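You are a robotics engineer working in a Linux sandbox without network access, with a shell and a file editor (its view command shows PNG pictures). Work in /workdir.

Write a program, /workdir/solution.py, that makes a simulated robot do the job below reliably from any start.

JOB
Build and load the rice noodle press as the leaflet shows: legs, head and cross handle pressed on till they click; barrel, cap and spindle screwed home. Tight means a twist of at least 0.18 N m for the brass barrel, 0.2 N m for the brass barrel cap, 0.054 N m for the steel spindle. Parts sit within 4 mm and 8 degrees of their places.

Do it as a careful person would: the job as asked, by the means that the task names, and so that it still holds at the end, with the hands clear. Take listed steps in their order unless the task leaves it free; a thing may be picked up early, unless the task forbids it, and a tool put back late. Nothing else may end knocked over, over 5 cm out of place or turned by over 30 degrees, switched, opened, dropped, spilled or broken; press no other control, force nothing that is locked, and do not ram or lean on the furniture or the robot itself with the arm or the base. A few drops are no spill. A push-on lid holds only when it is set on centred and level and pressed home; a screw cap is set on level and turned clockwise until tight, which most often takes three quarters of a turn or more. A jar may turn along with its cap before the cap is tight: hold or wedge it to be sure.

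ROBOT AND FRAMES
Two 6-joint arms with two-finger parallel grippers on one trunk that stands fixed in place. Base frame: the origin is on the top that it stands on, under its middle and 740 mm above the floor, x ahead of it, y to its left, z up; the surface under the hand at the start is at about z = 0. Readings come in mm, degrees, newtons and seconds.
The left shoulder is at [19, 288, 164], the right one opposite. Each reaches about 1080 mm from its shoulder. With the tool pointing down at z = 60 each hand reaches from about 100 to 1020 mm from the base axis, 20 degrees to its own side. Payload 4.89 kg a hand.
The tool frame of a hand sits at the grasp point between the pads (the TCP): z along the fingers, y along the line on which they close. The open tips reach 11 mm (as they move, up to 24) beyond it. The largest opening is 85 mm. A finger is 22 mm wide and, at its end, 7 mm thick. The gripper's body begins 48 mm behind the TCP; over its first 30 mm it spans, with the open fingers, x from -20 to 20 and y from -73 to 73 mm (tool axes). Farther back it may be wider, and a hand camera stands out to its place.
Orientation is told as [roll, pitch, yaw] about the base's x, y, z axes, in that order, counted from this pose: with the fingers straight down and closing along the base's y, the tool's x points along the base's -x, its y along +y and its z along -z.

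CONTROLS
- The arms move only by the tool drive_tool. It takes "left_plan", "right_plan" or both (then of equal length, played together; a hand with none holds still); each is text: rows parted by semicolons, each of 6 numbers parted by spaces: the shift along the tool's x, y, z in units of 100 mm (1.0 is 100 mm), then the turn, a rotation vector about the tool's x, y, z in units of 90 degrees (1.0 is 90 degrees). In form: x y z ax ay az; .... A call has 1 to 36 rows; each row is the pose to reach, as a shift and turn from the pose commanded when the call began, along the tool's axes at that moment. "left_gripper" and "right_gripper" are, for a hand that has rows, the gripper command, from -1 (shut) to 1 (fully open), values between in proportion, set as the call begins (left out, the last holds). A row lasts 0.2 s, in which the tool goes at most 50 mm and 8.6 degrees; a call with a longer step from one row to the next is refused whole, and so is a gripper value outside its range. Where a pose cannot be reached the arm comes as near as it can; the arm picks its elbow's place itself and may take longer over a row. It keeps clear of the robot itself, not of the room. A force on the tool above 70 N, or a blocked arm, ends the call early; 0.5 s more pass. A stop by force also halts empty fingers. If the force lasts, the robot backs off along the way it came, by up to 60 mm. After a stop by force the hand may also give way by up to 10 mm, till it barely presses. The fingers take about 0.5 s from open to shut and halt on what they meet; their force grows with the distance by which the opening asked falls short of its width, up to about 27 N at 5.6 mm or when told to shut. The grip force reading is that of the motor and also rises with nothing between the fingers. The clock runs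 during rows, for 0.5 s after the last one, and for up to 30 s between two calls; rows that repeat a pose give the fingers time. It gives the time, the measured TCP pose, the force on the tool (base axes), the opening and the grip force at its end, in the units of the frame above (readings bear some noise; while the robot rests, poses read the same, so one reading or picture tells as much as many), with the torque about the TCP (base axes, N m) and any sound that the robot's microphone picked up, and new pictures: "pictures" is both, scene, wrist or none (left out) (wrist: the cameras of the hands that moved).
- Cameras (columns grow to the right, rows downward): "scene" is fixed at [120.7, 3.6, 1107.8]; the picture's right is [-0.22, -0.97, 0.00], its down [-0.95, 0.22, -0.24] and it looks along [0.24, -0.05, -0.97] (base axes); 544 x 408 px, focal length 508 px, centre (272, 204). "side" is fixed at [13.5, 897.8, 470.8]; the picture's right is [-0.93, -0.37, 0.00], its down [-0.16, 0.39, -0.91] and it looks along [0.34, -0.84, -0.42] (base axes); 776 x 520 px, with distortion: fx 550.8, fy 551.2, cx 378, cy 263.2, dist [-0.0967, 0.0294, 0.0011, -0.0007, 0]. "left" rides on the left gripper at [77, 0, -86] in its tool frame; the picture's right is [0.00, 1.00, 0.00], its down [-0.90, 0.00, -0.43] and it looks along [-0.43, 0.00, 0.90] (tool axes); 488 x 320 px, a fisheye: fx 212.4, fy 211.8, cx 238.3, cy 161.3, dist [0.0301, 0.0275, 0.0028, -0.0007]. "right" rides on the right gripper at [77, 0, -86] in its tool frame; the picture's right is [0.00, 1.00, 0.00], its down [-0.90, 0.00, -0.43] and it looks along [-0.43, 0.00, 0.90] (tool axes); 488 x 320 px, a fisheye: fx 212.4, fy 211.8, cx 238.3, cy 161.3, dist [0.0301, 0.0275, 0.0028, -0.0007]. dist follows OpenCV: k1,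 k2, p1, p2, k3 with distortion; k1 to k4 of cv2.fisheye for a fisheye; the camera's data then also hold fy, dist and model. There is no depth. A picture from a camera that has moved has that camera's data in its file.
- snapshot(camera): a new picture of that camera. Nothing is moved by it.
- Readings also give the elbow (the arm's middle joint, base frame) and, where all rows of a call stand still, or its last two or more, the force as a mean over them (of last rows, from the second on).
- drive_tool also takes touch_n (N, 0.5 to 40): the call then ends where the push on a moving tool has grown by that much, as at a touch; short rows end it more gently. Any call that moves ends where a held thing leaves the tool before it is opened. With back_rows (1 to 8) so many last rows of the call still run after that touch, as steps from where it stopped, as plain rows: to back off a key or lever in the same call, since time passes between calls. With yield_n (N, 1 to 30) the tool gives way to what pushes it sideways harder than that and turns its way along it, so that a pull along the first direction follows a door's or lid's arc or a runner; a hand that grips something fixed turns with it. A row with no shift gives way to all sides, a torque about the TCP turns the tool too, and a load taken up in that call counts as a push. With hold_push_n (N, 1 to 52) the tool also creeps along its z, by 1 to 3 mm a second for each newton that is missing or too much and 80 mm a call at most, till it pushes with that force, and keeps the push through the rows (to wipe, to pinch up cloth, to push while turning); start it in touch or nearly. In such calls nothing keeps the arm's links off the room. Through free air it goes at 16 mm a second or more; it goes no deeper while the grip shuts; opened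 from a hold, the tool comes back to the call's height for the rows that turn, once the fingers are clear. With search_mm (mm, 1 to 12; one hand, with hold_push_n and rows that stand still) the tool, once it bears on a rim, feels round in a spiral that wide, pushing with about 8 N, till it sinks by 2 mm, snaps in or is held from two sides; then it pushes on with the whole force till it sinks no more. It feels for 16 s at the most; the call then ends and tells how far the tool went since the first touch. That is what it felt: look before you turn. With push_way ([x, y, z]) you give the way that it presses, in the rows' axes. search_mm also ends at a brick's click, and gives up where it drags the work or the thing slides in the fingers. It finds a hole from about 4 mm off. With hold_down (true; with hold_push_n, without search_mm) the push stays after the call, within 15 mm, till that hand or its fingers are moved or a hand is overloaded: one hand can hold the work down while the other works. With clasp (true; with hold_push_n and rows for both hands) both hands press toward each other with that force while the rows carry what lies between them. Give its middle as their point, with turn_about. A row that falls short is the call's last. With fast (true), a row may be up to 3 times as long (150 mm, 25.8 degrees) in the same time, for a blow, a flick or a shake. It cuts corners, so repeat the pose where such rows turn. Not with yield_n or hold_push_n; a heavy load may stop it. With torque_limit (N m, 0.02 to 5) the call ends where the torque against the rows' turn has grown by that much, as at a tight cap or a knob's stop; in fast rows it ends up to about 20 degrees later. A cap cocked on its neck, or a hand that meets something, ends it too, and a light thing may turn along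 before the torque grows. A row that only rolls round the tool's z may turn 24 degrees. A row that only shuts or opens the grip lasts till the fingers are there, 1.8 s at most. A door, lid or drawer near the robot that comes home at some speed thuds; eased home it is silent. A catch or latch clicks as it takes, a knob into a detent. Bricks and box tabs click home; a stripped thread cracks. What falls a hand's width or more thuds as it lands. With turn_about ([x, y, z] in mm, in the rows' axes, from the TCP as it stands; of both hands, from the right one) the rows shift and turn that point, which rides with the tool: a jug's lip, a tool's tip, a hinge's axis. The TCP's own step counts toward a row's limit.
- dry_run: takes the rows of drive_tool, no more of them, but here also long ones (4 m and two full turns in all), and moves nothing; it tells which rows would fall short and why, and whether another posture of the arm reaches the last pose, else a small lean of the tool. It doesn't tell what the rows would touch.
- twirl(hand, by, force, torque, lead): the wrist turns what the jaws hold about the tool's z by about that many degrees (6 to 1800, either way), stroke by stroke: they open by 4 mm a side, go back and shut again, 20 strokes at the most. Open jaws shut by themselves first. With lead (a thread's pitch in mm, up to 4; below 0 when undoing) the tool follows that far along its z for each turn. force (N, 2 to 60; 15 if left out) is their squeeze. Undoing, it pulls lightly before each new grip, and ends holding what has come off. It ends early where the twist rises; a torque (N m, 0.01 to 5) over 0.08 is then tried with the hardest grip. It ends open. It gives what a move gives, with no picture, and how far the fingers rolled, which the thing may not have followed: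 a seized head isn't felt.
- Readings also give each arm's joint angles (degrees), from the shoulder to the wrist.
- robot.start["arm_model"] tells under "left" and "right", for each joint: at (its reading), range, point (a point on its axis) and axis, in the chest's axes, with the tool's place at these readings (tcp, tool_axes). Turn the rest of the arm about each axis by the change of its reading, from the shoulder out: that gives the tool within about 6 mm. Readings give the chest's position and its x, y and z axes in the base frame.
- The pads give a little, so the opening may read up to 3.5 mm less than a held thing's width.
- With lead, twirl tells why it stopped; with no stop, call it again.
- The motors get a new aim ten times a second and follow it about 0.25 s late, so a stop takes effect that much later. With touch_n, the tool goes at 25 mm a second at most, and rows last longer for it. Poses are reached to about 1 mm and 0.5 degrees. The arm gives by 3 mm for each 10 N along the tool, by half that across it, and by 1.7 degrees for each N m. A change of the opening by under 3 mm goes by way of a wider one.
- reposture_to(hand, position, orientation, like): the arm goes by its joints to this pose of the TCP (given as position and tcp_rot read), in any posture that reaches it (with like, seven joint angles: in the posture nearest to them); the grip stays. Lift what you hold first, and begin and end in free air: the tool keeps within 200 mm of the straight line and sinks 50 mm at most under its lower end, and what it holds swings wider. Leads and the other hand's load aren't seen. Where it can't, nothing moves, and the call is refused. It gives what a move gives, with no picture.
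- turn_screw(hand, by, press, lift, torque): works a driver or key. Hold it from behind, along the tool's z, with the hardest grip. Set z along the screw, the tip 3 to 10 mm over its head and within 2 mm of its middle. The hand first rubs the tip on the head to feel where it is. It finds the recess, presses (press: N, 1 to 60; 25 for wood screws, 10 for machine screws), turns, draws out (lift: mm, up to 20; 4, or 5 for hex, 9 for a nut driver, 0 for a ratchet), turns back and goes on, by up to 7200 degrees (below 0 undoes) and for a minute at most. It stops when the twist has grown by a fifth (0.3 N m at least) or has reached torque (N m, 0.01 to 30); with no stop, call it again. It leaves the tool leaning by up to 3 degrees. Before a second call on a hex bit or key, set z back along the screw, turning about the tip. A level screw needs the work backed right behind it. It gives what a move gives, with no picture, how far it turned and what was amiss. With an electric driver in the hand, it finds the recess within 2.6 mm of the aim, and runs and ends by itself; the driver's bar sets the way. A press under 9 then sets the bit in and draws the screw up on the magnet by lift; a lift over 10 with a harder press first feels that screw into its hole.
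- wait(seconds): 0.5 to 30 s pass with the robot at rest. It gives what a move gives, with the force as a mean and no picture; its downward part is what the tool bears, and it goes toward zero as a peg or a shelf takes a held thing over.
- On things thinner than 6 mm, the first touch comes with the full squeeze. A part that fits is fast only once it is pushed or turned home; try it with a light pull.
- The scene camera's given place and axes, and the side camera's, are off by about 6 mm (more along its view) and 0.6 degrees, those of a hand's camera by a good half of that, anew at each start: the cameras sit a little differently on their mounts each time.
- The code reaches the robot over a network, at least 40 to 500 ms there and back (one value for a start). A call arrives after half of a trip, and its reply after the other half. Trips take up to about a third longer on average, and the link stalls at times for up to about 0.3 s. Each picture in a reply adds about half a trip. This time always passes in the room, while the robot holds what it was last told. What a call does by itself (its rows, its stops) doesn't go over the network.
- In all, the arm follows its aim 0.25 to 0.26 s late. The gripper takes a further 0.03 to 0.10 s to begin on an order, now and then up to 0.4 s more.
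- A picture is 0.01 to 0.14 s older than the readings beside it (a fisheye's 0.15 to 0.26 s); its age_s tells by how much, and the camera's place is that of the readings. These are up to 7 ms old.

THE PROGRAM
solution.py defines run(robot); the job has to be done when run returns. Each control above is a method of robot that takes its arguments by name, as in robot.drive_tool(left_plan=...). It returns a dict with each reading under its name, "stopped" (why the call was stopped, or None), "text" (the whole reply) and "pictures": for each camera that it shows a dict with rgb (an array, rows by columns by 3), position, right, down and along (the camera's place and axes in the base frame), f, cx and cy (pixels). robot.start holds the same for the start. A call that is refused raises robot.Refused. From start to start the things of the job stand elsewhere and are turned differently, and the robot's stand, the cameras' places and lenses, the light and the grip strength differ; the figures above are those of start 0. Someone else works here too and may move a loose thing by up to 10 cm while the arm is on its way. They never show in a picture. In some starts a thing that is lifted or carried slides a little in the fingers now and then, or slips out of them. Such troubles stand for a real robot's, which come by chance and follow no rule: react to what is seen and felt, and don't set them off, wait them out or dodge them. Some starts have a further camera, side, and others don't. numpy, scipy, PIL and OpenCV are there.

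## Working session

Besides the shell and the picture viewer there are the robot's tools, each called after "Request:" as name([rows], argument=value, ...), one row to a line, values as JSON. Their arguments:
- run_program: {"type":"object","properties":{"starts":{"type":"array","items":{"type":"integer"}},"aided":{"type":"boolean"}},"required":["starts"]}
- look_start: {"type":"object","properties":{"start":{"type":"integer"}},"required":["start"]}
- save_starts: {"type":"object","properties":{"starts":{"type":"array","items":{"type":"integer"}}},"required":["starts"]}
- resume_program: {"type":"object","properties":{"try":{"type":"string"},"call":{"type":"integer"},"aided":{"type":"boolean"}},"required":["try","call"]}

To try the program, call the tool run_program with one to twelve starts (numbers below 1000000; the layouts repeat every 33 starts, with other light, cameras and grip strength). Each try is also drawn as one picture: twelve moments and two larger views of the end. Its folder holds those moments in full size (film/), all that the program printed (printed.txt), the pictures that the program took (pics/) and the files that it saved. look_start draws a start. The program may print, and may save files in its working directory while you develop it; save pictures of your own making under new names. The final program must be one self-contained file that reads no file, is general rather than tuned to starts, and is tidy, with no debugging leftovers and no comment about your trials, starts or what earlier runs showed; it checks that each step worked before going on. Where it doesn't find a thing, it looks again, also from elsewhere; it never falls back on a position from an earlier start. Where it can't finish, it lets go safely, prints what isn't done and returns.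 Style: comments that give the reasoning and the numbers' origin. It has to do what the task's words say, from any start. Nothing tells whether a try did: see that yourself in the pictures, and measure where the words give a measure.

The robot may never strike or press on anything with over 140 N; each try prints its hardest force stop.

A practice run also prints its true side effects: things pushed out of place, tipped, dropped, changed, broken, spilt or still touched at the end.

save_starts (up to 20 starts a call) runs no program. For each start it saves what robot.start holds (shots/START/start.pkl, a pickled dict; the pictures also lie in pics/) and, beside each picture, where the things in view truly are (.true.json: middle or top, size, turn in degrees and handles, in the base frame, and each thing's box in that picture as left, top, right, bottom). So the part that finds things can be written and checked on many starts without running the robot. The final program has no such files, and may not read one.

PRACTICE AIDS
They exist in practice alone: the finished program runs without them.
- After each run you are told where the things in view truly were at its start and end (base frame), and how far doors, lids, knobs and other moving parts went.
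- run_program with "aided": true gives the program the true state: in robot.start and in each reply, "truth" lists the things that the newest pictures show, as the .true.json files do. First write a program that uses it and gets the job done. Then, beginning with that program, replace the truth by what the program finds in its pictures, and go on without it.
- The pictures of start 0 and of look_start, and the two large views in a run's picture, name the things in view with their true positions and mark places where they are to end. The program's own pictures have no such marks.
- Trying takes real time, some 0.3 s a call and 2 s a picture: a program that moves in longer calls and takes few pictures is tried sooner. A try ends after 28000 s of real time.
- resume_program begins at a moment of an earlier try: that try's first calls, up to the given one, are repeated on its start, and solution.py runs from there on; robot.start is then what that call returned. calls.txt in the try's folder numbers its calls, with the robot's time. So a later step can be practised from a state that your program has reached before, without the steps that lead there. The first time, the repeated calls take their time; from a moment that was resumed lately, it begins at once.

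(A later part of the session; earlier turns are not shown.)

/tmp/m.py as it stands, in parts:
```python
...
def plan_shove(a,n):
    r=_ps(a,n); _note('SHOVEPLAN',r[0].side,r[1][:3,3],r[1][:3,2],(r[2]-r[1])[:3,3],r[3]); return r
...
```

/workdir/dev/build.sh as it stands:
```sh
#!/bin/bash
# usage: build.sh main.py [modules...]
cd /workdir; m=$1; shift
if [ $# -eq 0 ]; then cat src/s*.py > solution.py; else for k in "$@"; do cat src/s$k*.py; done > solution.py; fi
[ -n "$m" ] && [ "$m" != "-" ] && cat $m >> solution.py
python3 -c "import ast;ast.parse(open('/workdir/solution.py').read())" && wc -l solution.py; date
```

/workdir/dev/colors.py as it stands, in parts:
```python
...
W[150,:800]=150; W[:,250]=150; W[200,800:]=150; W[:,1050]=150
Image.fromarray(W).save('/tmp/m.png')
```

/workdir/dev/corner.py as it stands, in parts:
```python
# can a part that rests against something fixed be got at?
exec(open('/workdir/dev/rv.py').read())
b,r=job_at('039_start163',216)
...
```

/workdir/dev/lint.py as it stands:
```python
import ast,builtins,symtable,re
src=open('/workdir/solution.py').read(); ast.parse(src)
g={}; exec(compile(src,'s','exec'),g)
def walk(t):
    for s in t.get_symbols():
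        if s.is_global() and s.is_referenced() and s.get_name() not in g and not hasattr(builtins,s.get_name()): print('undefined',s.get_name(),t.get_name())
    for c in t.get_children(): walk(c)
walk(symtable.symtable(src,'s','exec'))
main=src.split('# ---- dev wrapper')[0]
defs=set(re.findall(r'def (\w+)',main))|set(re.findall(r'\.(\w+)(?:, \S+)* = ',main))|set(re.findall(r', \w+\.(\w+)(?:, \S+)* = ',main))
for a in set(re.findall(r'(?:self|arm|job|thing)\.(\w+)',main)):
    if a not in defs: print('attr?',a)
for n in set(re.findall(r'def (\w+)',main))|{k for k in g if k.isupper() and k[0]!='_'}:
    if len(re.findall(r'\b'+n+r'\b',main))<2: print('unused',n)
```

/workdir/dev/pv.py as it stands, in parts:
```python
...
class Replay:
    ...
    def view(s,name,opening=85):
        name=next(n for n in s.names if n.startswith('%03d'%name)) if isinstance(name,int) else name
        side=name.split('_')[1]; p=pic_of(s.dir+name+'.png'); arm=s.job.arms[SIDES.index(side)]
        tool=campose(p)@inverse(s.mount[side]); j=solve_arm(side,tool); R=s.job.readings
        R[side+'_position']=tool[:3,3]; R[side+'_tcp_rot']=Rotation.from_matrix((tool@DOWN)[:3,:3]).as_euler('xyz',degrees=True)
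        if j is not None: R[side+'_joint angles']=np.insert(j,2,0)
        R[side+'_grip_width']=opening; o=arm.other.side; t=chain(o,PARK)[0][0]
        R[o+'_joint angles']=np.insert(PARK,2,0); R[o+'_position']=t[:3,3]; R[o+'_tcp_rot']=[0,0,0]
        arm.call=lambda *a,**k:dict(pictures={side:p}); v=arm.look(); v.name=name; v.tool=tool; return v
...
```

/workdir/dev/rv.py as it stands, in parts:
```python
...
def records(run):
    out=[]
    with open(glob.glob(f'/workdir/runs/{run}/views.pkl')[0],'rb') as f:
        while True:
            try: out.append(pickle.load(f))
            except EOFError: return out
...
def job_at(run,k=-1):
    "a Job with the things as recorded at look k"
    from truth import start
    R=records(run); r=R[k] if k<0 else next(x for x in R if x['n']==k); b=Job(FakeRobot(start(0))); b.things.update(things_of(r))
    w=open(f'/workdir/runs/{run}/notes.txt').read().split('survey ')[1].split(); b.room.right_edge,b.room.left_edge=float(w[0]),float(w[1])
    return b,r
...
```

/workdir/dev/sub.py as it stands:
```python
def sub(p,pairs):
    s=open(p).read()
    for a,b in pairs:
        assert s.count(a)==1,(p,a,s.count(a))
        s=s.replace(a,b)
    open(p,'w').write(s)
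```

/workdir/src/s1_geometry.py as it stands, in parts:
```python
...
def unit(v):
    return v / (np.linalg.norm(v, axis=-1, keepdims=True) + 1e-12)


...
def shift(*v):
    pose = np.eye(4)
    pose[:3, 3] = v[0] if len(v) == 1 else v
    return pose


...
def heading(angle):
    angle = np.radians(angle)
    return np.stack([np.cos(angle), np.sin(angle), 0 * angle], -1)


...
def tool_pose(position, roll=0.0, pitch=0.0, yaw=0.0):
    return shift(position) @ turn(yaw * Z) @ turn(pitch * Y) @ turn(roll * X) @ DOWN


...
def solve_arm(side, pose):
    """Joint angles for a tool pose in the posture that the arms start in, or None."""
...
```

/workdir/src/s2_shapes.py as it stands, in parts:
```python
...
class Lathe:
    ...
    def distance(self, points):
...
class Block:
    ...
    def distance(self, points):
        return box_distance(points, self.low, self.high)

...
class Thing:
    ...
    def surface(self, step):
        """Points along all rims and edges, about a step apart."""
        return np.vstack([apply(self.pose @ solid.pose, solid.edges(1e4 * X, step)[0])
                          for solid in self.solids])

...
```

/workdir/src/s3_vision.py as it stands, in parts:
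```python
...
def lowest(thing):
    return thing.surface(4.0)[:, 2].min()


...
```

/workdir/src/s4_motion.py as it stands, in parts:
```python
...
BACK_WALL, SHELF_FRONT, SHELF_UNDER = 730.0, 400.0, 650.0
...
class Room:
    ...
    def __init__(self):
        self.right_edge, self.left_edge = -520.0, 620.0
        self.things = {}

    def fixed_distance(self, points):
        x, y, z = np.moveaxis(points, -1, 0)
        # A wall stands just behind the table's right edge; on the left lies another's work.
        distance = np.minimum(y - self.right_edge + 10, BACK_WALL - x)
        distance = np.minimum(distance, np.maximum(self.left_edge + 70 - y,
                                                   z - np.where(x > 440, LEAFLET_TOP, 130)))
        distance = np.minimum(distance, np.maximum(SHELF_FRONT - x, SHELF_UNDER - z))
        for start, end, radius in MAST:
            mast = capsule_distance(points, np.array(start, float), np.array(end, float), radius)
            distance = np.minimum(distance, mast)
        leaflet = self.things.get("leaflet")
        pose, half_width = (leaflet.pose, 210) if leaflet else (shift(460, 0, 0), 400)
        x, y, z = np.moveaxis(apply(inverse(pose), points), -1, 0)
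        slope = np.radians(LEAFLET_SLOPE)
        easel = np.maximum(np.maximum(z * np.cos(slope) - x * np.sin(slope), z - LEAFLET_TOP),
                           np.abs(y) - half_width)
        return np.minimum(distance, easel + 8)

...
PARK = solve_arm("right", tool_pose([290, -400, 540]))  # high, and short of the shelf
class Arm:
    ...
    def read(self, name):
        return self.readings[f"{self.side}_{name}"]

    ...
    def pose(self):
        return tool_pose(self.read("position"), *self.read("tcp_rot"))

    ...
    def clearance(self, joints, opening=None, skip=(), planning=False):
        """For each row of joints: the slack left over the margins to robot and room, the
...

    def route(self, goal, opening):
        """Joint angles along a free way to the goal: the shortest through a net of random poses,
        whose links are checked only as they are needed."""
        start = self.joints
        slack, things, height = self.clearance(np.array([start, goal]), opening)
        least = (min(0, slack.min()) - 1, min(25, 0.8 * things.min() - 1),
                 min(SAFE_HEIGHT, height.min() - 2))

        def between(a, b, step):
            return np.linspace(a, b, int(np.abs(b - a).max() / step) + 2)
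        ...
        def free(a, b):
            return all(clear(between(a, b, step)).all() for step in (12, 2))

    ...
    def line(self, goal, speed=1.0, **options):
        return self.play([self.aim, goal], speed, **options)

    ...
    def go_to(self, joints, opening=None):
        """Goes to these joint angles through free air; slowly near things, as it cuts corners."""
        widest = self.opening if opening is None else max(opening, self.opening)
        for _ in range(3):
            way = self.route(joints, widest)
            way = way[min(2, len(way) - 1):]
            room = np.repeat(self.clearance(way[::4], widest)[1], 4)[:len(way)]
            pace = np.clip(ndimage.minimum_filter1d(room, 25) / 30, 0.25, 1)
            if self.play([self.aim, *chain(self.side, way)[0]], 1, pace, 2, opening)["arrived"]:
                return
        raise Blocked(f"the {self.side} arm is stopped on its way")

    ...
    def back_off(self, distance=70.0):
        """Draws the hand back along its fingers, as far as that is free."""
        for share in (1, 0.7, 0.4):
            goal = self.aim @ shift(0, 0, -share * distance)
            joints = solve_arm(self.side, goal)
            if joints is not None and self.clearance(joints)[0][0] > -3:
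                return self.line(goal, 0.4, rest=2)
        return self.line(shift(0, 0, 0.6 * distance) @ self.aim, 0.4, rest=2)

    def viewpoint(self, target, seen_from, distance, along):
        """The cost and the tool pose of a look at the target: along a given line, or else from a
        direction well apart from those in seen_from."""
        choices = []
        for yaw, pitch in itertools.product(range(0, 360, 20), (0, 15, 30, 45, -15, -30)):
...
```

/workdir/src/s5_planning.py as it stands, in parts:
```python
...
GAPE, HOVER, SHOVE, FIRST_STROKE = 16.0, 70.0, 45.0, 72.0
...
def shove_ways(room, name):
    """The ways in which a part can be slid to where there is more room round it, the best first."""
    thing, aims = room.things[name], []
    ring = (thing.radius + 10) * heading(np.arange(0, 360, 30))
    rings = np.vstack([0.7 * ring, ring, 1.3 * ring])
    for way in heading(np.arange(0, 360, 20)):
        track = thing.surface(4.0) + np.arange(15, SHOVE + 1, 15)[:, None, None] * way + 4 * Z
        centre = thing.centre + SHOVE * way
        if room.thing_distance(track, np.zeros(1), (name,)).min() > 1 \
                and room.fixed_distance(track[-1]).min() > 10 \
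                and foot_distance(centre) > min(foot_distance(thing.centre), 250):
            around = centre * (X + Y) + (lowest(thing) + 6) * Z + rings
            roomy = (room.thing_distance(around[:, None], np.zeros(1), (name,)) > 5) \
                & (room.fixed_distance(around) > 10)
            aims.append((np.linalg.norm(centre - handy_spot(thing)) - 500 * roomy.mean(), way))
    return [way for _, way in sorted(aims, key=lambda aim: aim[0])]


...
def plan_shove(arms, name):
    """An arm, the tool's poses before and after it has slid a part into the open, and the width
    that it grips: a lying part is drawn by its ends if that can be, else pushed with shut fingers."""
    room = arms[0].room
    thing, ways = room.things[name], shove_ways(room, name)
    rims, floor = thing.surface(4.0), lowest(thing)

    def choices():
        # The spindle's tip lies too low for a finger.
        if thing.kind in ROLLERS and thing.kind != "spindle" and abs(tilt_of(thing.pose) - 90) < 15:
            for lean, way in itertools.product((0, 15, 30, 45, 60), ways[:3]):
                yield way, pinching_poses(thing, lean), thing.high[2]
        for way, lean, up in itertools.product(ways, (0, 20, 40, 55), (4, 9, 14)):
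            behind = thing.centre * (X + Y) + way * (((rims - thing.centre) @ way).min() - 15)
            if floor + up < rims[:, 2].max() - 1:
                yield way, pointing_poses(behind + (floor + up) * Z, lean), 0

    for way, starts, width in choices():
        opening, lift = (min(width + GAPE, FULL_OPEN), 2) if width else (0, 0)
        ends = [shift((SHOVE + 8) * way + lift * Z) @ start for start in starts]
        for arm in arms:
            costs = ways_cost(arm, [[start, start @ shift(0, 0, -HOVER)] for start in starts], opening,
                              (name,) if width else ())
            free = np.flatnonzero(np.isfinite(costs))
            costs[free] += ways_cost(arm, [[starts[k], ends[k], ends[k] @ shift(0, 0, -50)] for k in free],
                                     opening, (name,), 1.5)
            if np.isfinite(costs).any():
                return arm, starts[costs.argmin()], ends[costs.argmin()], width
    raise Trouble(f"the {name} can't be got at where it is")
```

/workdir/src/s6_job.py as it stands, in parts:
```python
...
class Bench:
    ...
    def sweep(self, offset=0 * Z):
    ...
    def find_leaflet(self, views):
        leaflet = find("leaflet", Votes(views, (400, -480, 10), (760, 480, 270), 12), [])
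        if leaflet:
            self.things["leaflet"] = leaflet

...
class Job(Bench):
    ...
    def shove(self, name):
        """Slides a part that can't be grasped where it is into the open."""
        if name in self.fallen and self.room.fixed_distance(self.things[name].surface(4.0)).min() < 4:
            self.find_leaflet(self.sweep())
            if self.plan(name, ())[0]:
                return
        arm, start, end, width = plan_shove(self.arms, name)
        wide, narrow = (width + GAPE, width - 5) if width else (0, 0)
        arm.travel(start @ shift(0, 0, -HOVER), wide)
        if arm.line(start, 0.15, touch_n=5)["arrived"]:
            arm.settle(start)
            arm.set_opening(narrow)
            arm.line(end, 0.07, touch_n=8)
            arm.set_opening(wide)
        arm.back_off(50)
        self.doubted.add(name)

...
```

```bash
cd /workdir && cat > /tmp/a.py <<'EOF'
exec(open('/workdir/dev/rv.py').read())
import cv2
R=records('042_start165')
ims=[]
for r in R:
    if 104<r['n']<=122:
        im=cv2.cvtColor(np.array(r['pic']['rgb']),cv2.COLOR_RGB2BGR); cv2.putText(im,str(r['n']),(5,20),0,.6,(0,0,255),2); ims.append(im)
ims=ims[:6]
while len(ims)%3: ims.append(0*ims[0])
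cv2.imwrite('/tmp/m.png',np.vstack([np.hstack(ims[i:i+3]) for i in range(0,len(ims),3)]))
EOF
python3 /tmp/a.py; sed -n '/^class Votes/,$p' src/s3_vision.py
```

```text
class Votes:
    """A grid of points over the bench, and how well the views agree on a colour at each."""

    def __init__(self, views, low, high, step):
        self.views, self.step = views, step
        x, y, self.heights = map(np.arange, low, high, (step, step, 1.5 * step))
        self.points = np.stack(np.meshgrid(self.heights, x, y, indexing="ij"), -1)[..., (1, 2, 0)]
        self.pixels = np.zeros((len(views), *self.points.shape[:3]), np.int32)  # 0 where unseen
        for (k, view), (level, points) in itertools.product(enumerate(views), enumerate(self.points)):
            column, row, _ = view.project(points)
            self.pixels[k, level] = view.sees(points) * (np.rint(row) * view.rgb.shape[1] + np.rint(column))

    def of(self, colour, known=()):
        """The votes for a colour. Pixels that the known things account for speak neither for nor
        against it, and count for little. The geometric mean carves away what only one line of
        sight supports."""
        rims = [apply(thing.pose @ solid.pose, solid.edges(1e4 * X, 6.0)[0])
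                for thing in known for solid in thing.solids if solid.colour == colour]
        total, count = 0.5 * np.log(0.25), 0.5
        for view, pixels in zip(self.views, self.pixels):
            chances = view.classes()[CLASSES.index(colour)] / np.float32(255)
            explained = np.zeros_like(chances)
            for column, row, inside in map(view.project, rims):
                if inside.any():
                    hull = cv2.convexHull(np.c_[column, row].round().astype(np.int32))
                    cv2.polylines(cv2.fillConvexPoly(explained, hull, 1), [hull], True, 1, 4)
            weights = (1 - 0.75 * explained).ravel()
            weights[0] = 0
            logs = np.log(0.15 + np.where(explained, 0.1, chances)).ravel() * weights
            total, count = total + logs[pixels], count + weights[pixels]
        return (np.exp(total / count) - 0.15).astype(np.float32)

    def match(self, thing, votes):
        """For each place on the bench: the votes inside the thing less those round it."""
        span = self.step * np.arange(-(thing.radius // self.step) - 4, thing.radius // self.step + 5)
        points = np.stack(np.meshgrid(self.heights, span, span, indexing="ij"), -1)[..., (1, 2, 0)]
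        points[..., :2] += thing.centre[:2]
        distance = thing.distance(points, 3.7 * self.step)
        inside = distance < 0.6 * self.step
        if thing.kind in ("leg", "spindle"):  # their sides mirror the bench; only the tops are pale
            inside[:-2] &= ~inside[2:]
        around = (distance > 1.7 * self.step) & (distance < 3.7 * self.step)
        around &= inside.any((1, 2), keepdims=True)
        pattern = inside / (inside.sum() + 1e-9) - around / (around.sum() + 1e-9)
        return sum(cv2.filter2D(votes[level], -1, pattern[level], borderType=cv2.BORDER_REPLICATE)
                   for level in np.flatnonzero(pattern.any((1, 2))))

    def seeds(self, kind, poses, allowed, known):
        """Things of that kind in one of the poses, shifted over the bench; best matches first."""
        things = [Thing(kind, pose) for pose in poses]
        votes = self.of(SHAPES[kind][-1 if kind == "handle" else 0].colour, known)
        matches = np.array([self.match(thing, votes) for thing in things]) * allowed
        for _ in range(10):
            k, i, j = np.unravel_index(matches.argmax(), matches.shape)
            if matches[k, i, j] < 0.04:
                return
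            place = self.points[0, i, j]
            yield Thing(kind, shift((place - things[k].centre) * (X + Y)) @ poses[k])
            alike = [angle_between(pose[:3, 2], poses[k][:3, 2]) < 40 for pose in poses]
            near = np.linalg.norm(self.points[0] - place, axis=-1) < 0.8 * things[k].radius
            matches *= 1 - np.outer(alike, near).reshape(matches.shape)


# How far a part leans with one side on a board's edge: 12 mm over most of its foot's width.
LEANS = {"dish": 16, "head": 7, "disc": 18, "barrel": 16, "dough": 25, "piston": 28, "cap": 16}
POST_LEVELS = {"disc": 20, "handle": 19, "leg": 14}
ROLLERS = ("barrel", "dough", "piston", "leg", "spindle")
# A true fit scores 0.5 to 1.4, one on some other thing 0.3 at the most, one on nothing about 0.
FAIR_SCORE, POOR_SCORE, NO_SCORE = 0.4, 0.3, 0.16


def levels_of(kind):
    return (0,) if kind in FIXTURES else {0, 12, POST_LEVELS.get(kind, 0)}


def lowest(thing):
    return thing.surface(4.0)[:, 2].min()


def resting_poses(kind, fallen=False):
    """The ways a thing can rest on the bench; one that has fallen may lie any way up."""
    if kind in FIXTURES:
        return [turn(yaw * Z) for yaw in ((0,) if kind == "base" else range(-24, 25, 4))]
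    yaws = {"head": range(0, 120, 8), "handle": range(0, 180, 12)}.get(kind, (0,))
    turns = [turn(yaw * Z) for yaw in yaws]
    if fallen and kind in ("dish", "head", "cap", "handle", "spindle"):
        turns += [upright @ turn(180 * X) for upright in turns]
    if kind in ROLLERS or kind == "handle" and fallen:
        # The spindle lies on its knob and its tip, 9 degrees off the level.
        turns += [turn(yaw * Z) @ turn((81 if kind == "spindle" else 90) * X)
                  for yaw in range(0, 360 if kind in ("spindle", "handle") else 180, 15)]
    return [shift(0, 0, level - lowest(Thing(kind, pose))) @ pose for pose in turns
            for level in (levels_of(kind) if tilt_of(pose) < 1 else (0, 12))]


def nearest_views(thing, views, count):
    probes = thing.centre + 0.4 * thing.radius * np.array([X, -X, Y, -Y, 0 * Z])
    views = [view for view in views if view.sees(probes).sum() >= 3]
    return sorted(views, key=lambda view: np.linalg.norm(view.eye - thing.centre))[:count]


def refine(thing, views, others, blurs=(2.0, 1.0, 0.6)):
    """Fits a thing on the bench. One that may stand flat there is fitted so, which is finer."""
    thing.play = FLAT if thing.kind in FIXTURES else LOOSE
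    adjust([thing], views, others, blurs=blurs)
    rate(thing, views, others)
    if thing.kind in FIXTURES or tilt_of(thing.pose) > 25:
        return
    for level in sorted(levels_of(thing.kind), key=lambda level: abs(level - thing.pose[2, 3]))[:2]:
        flat = Thing(thing.kind, shift(*thing.centre[:2], level) @ turn(yaw_of(thing.pose) * Z))
        adjust([flat], views, others, blurs=blurs[-2:])
        boards = [other for other in others if "board" in other.kind]
        sunk = level == 0 and any(b.distance(flat.surface(4.0)).min() < -2.5 for b in boards)
        borne = level == 0 or any(b.distance(flat.pose[None, :3, 3])[0] < 6 for b in boards)
        if borne and not sunk and rate(flat, views, others) > 0.8 * thing.score:
            thing.pose, thing.play, thing.score, thing.weight = flat.pose, FLAT, flat.score, flat.weight
            return


def variants(seed):
    """What the colours don't tell apart: the base's turn, a part's lean or which end is which."""
    steps = [0 * Z]
    if seed.kind == "base":
        steps = [yaw * Z for yaw in range(0, 120, 8)]
    elif seed.kind in LEANS and abs(seed.pose[2, 2]) > 0.9:
        steps += [LEANS[seed.kind] * heading(angle) for angle in range(0, 360, 45)]
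    elif seed.kind in ROLLERS and abs(seed.pose[2, 2]) < 0.5:
        steps += [yaw * Z for yaw in (-12, 12) + (180,) * (seed.kind == "spindle")]
    return [Thing(seed.kind, moved(seed.pose, seed.centre, np.r_[0, 0, 0, step])) for step in steps]


def plausible(thing, others):
    """Whether a thing rests on the bench, is in nothing else and is no picture on the leaflet."""
    points = thing.surface(4.0)
    for other in others:
        apart = np.linalg.norm(other.centre - thing.centre) / min(other.radius, thing.radius, 40)
        if (other.distance(points) < -4).mean() > 0.1 or apart < 0.7 and other.kind not in FIXTURES \
                or other.kind == "leaflet" and other.distance(thing.centre[None])[0] < 7:
            return False
    under = np.r_[thing.centre[:2], points[:, 2].min()]
    on_post = under[2] < 26 and any(other.distance(under[None])[0] < 15 for other in others)
    return -4 < under[2] and (under[2] < 15.5 or on_post)


def fit_from(seed, views, others):
    """The best fit near a seed."""
    near, fixture = nearest_views(seed, views, 4), seed.kind in FIXTURES
    steps = grid(10, 10, 0, 4) if fixture else grid(6, 6, 6, 4 * (seed.kind in ("head", "handle")))
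    tries = variants(seed)
    if seed.kind == "dish":  # a leaning bowl's votes are up to 20 mm off its middle
        for thing in tries:
            slide(thing, near[:2], others, grid(18, 18, 6, 0, 3.0), 22)
    tries = sorted(tries, key=lambda thing: -slide(thing, near[:2], others, steps))[:2]
    for thing in tries:
        refine(thing, near, others, (4.0,) * fixture + (2.0, 1.0, 0.6))
        thing.views = list(views)
    return max(tries, key=lambda thing: thing.weight)


def find(kind, votes, others, allowed=True, fallen=False, least=FAIR_SCORE):
    """The thing of that kind that the views bear out best, or None. After a fair fit, only
    other postures at the same place are still tried."""
    best = None
    for seed in votes.seeds(kind, resting_poses(kind, fallen), allowed, others):
        fair = best is not None and best.score > least + 0.1
        if fair and (kind in FIXTURES or np.hypot(*(seed.centre - best.centre)[:2]) > 15 + 10 * fallen):
            continue
        thing = fit_from(seed, votes.views, others)
        if thing.score > least and plausible(thing, others) and (not best or thing.weight > best.weight):
            best = thing
    return best


def socket_darkness(handle, views):
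    """For each view that faces the handle's socket: by how much its place is darker than the brass
    all round it."""
    ring = heading(np.arange(0, 360, 30))
    for view in views:
        if handle.pose[:3, 2] @ unit(handle.centre - view.eye) > 0.4:
            light = view.sample(view.log_colours(), apply(handle.pose, [2 * ring, 7.7 * ring]))[0][..., 2]
            yield np.percentile(light[1], 25) - np.median(light[0])


def rib_offsets(barrel, views):
    """For each view that is square on the barrel's side: by how many mm its ribs lie nearer to the
    thread at its top than to that at its foot. That is 0.2 to 0.8, and all that tells the ends."""
    z = np.arange(4, 64, 0.1)

    def edge_near(place, edges):
        near = np.abs(z - place) < 2
        return np.average(z[near], weights=edges[near] - edges[near].min() + 1e-9)

    for view in views:
        x, y, level = apply(inverse(barrel.pose), view.eye)
        arc = 25 * heading(np.degrees(np.arctan2(y, x)) + np.arange(-55, 56))
        points = apply(barrel.pose, arc[:, None] + z[:, None] * Z)
        if abs(level - 34) < 40 and view.sees(points).all():
            light = np.log(view.sample(view.rgb, points)[0][..., :2].mean(-1))
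            edges = np.sqrt(np.abs(ndimage.gaussian_filter1d(light, 3, 1, 1))).mean(0)
            ribs = (edge_near(24.4, edges) + edge_near(43.6, edges)) / 2
            yield 2 * ribs - edge_near(ribs - 23.8, edges) - edge_near(ribs + 23.8, edges)


def table_edges(views):
    """The y of the table's right edge, where its colour ends along most of its depth, and of its
    left edge, which the boards often hide, a little under 1.2 m from there."""
    votes = Votes(views, (130, -860, 0), (450, -400, 1), 5)
    green = np.percentile(votes.of("table")[0], 75, axis=0) > 0.3
    right = votes.points[0, 0, :, 1][ndimage.binary_opening(green, np.ones(4))].min(initial=-520.0)
    return right, right + 1170
```

View /tmp/m.png

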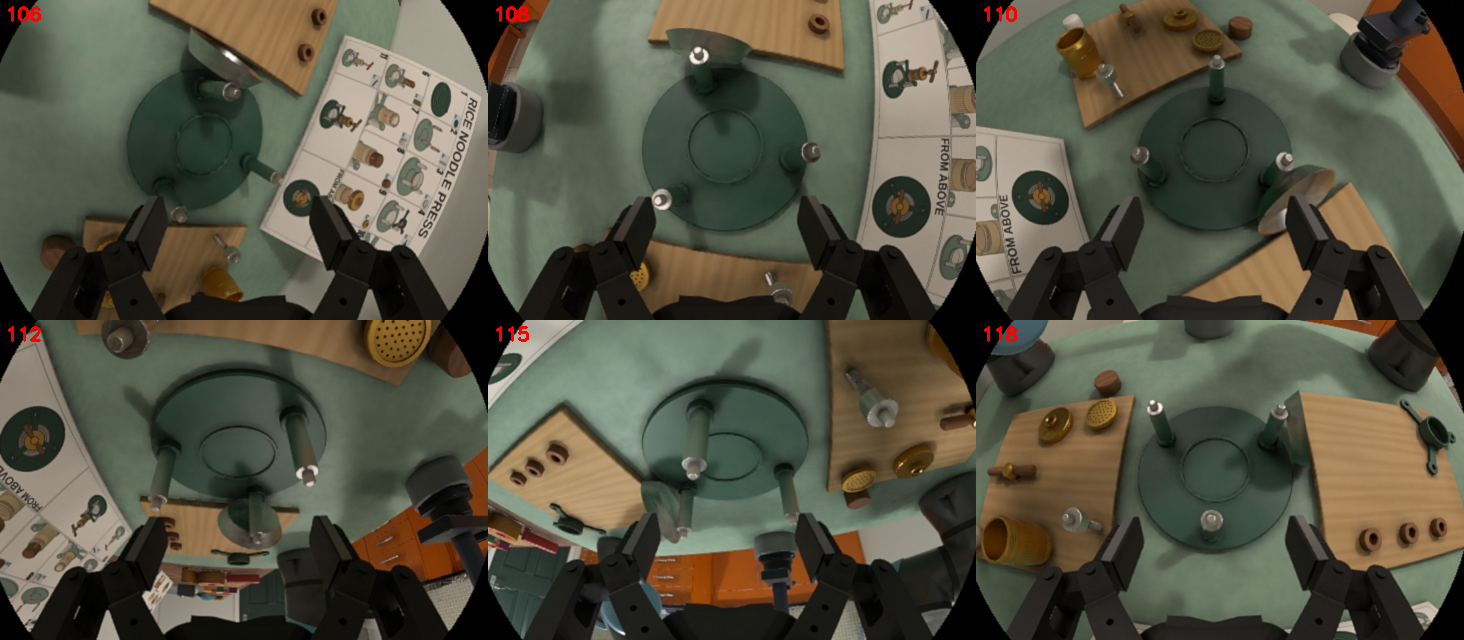

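```bash
cd /workdir && cat > /tmp/e4.py <<'EOF'
exec(open('dev/sub.py').read())
sub('src/s4_motion.py',[
('''        widest = self.opening if opening is None else max(opening, self.opening)
        for _ in range(3):
''','''        widest = self.opening if opening is None else max(opening, self.opening)
        for _ in range(3):
            if self.clearance(self.joints)[1][0] < 0:  # no route can begin in touch with a thing
                self.step_clear(30)
'''),
('''        """Draws the hand back along its fingers, as far as that is free."""
        for share in (1, 0.7, 0.4):
            goal = self.aim @ shift(0, 0, -share * distance)
            joints = solve_arm(self.side, goal)
            if joints is not None and self.clearance(joints)[0][0] > -3:
                return self.line(goal, 0.4, rest=2)
        return self.line(shift(0, 0, 0.6 * distance) @ self.aim, 0.4, rest=2)
''','''        """Draws the hand back along its fingers, as far as that is free."""
        for share in (1, 0.7, 0.4):
            goal = self.aim @ shift(0, 0, -share * distance)
            if self.room_at(goal) > 0:
                return self.line(goal, 0.4, rest=2)
        return self.line(shift(0, 0, 0.6 * distance) @ self.aim, 0.4, rest=2)

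    def step_clear(self, distance):
        """Goes a short way up or aside, to where there is the most room."""
        ways = [Z, *heading(np.arange(0, 360, 45)), *unit(heading(np.arange(0, 360, 45)) + Z)]
        self.line(max((shift(distance * way) @ self.aim for way in ways), key=self.room_at), 0.2)
'''),
('''    def route(self, goal, opening):
''','''    def room_at(self, pose):
        """How far the arm would be from touching anything, with the tool at that pose."""
        joints = solve_arm(self.side, pose)
        if joints is None:
            return -np.inf
        slack, things, _ = self.clearance(joints)
        return min(slack[0] + 3, things[0])

    def route(self, goal, opening):
'''),
('''        self.right_edge, self.left_edge = -520.0, 620.0
''','''        self.right_edge, self.left_edge = -520.0, 620.0
        self.nook = 0.0  # how far past the right edge a part has been seen to lie
'''),
('''        distance = np.minimum(y - self.right_edge + 10, BACK_WALL - x)
''','''        distance = np.minimum(y - self.right_edge + 10 + self.nook * (z < 50), BACK_WALL - x)
'''),
])
sub('src/s6_job.py',[
('''        if name in self.fallen and self.room.fixed_distance(self.things[name].surface(4.0)).min() < 4:
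            self.find_leaflet(self.sweep())
''','''        rims, leaflet = self.things[name].surface(4.0), self.things.get("leaflet")
        self.room.nook = max(self.room.nook, self.room.right_edge - rims[:, 1].min())
        if name in self.fallen and leaflet and leaflet.distance(rims).min() < 4:
            self.find_leaflet(self.sweep())  # the part may have pushed it back
'''),
])
EOF
cp src/s6_job.py /tmp/s6_before.py; python3 /tmp/e4.py; cat > /tmp/b.py <<'EOF'
exec(open('/workdir/dev/rv.py').read())
b,r=job_at('042_start168',337); a=b.arms[1] if b.arms[1].side=='right' else b.arms[0]
def put(a,T,w):
    q=solve_arm(a.side,T); b.readings[a.side+'_joint angles']=np.insert(q,2,0); b.readings[a.side+'_grip_width']=w; a.aim=T
put(a.other,tool_pose([290,400,540]),85)
T0=tool_pose([356,-106.7,88],-71.8,.4,1.6); put(a,T0,70)
print('168',[round(float(a.room_at(T0@shift(0,0,-k))),1) for k in (0,28,45,49,70)])
put(a,r['tool'],70); print(a.clearance(a.joints))
a.line=lambda g,s,**k:(print('line',(g-a.aim)[:3,3],a.room_at(g)),put(a,g,70)); a.step_clear(30)
t=time.time(); print(len(a.route(PARK,70)),time.time()-t)
b,r=job_at('042_start166',508); th=b.things['spindle']; print(b.room.right_edge,th.surface(4.)[:,1].min(),th.pose[:3,2])
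b.room.nook=b.room.right_edge-th.surface(4.)[:,1].min()
t=time.time()
try: arm,s,e,w=plan_shove(b.arms,'spindle'); print(arm.side,s[:3,3],s[:3,2],(e-s)[:3,3],w,time.time()-t)
except Trouble as x: print(x,len(shove_ways(b.room,'spindle')))
EOF
timeout 100 python3 /tmp/b.py
```

```text
168 [5.5, 14.0, 7.5, 4.1, -12.5]
(array([53.6]), array([-12.1]), array([60.7]))
line [ 21.2 -21.2   0. ] 17.818267422949475
305 1.0235037803649902
-730.0 -751.5361521817752 [-0.4 -0.9  0.1]
the spindle can't be got at where it is 0
```

```bash
cd /workdir && cat > /tmp/e5.py <<'EOF'
exec(open('dev/sub.py').read())
sub('src/s5_planning.py',[
('''    for way in heading(np.arange(0, 360, 20)):
        track = thing.surface(4.0) + np.arange(15, SHOVE + 1, 15)[:, None, None] * way + 4 * Z
''','''    rims = thing.surface(4.0) + max(4, 4 - lowest(thing)) * Z
    for way in heading(np.arange(0, 360, 20)):
        track = rims + np.arange(15, SHOVE + 1, 15)[:, None, None] * way
'''),
('''    rims, floor = thing.surface(4.0), lowest(thing)
''','''    rims, floor = thing.surface(4.0), max(0, lowest(thing))
'''),
])
EOF
python3 /tmp/e5.py; echo "print(lowest(th))" >> /tmp/b.py; timeout 100 python3 /tmp/b.py | tail -3; grep -E "found|inspect" runs/042_start166/notes.txt | tail -8
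```

```text
-730.0 -751.5361521817752 [-0.4 -0.9  0.1]
right [ 530.7 -721.8   27.9] [ 0.  -0.8 -0.6] [-40.6  34.1   0. ] 0 3.429049491882324
-9.273389975258361
[639|1431] found spindle [ 506.3 -718.1    8.6] 0.58 tilt 88 err[0.3 0.9 0.6] tilt 88/85
[643|1440] inspect spindle 0.67 tilt 84 err[-0.5 -0.3 -0.9] tilt 84/85
[679|1534] found spindle [ 506.3 -719.4    7.1] 0.59 tilt 86 err[ 0.3 -0.4 -0.9] tilt 86/85
[683|1544] inspect spindle 0.69 tilt 83 err[-0.1 -0.6 -0.8] tilt 83/85
[718|1641] found spindle [ 506.3 -718.9    8.6] 0.61 tilt 88 err[0.3 0.1 0.6] tilt 88/85
[722|1652] inspect spindle 0.70 tilt 82 err[ 0.1 -0.9 -1.1] tilt 82/85
[757|1740] found spindle [ 506.4 -718.7    8.7] 0.60 tilt 87 err[0.4 0.3 0.7] tilt 87/85
[761|1751] inspect spindle 0.67 tilt 84 err[-0.  -0.2 -0.5] tilt 84/85
```

```bash
cd /workdir && cat > /tmp/e6.py <<'EOF'
exec(open('dev/sub.py').read())
sub('src/s6_job.py',[
('''        rims, leaflet = self.things[name].surface(4.0), self.things.get("leaflet")
''','''        rims = self.things[name].surface(4.0)
'''),
('''and leaflet and leaflet.distance(rims).min() < 4:''','''and self.room.fixed_distance(rims).min() < 4:'''),
])
sub('src/s4_motion.py',[
('''        self.line(max((shift(distance * way) @ self.aim for way in ways), key=self.room_at), 0.2)
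''','''        goals = [shift(distance * way) @ self.aim for way in ways]
        self.line(max(goals, key=self.room_at), 0.2, touch_n=8)
'''),
('''# how far past the right edge a part has been seen to lie''','''# a part has rolled so far past the right edge, so finger tips may go there'''),
])
EOF
python3 /tmp/e6.py; dev/build.sh -; python3 dev/lint.py | tr '\n' ';'; echo; awk 'length>110{print FILENAME": "FNR": "length}' solution.py; head -40 solution.py; grep -n -i "print(\|open(\|pickle\|truth\|start [0-9]\|run 0" solution.py; cp solution.py dev/final_043.py
```

```text
2264 solution.py
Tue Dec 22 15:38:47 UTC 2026
undefined angle top;undefined spoke top;undefined y top;undefined socket top;undefined way top;undefined holder top;attr? back;attr? goes;attr? normals;attr? count;attr? border;attr? solids;attr? share;attr? bevel;
"""Builds and loads the rice noodle press in the order of its leaflet.

Lengths are mm, angles degrees, poses 4 x 4 matrices in the base frame. The parts are found and
measured with the two hand cameras, since the fixed cameras may stand anywhere.
"""
import contextlib
import itertools
import re
from collections import namedtuple

import cv2
import numpy as np
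from scipy import ndimage
from scipy.sparse import csgraph
from scipy.spatial.transform import Rotation

X, Y, Z = np.eye(3)
SIDES = ("left", "right")


class Trouble(Exception):
    """A step has not worked; the text tells how."""


class Slipped(Trouble):
    """A part has left the fingers."""


class Blocked(Trouble):
    """An arm doesn't get to where it was sent."""


class Lost(Trouble):
    """A thing has been looked for everywhere in vain."""


# ---------------------------------------------------------------------------------- geometry

def unit(v):
    return v / (np.linalg.norm(v, axis=-1, keepdims=True) + 1e-12)
2258:        print(f"Not done: {trouble}. Not yet in the press: {', '.join(missing) or 'nothing'}.")
```

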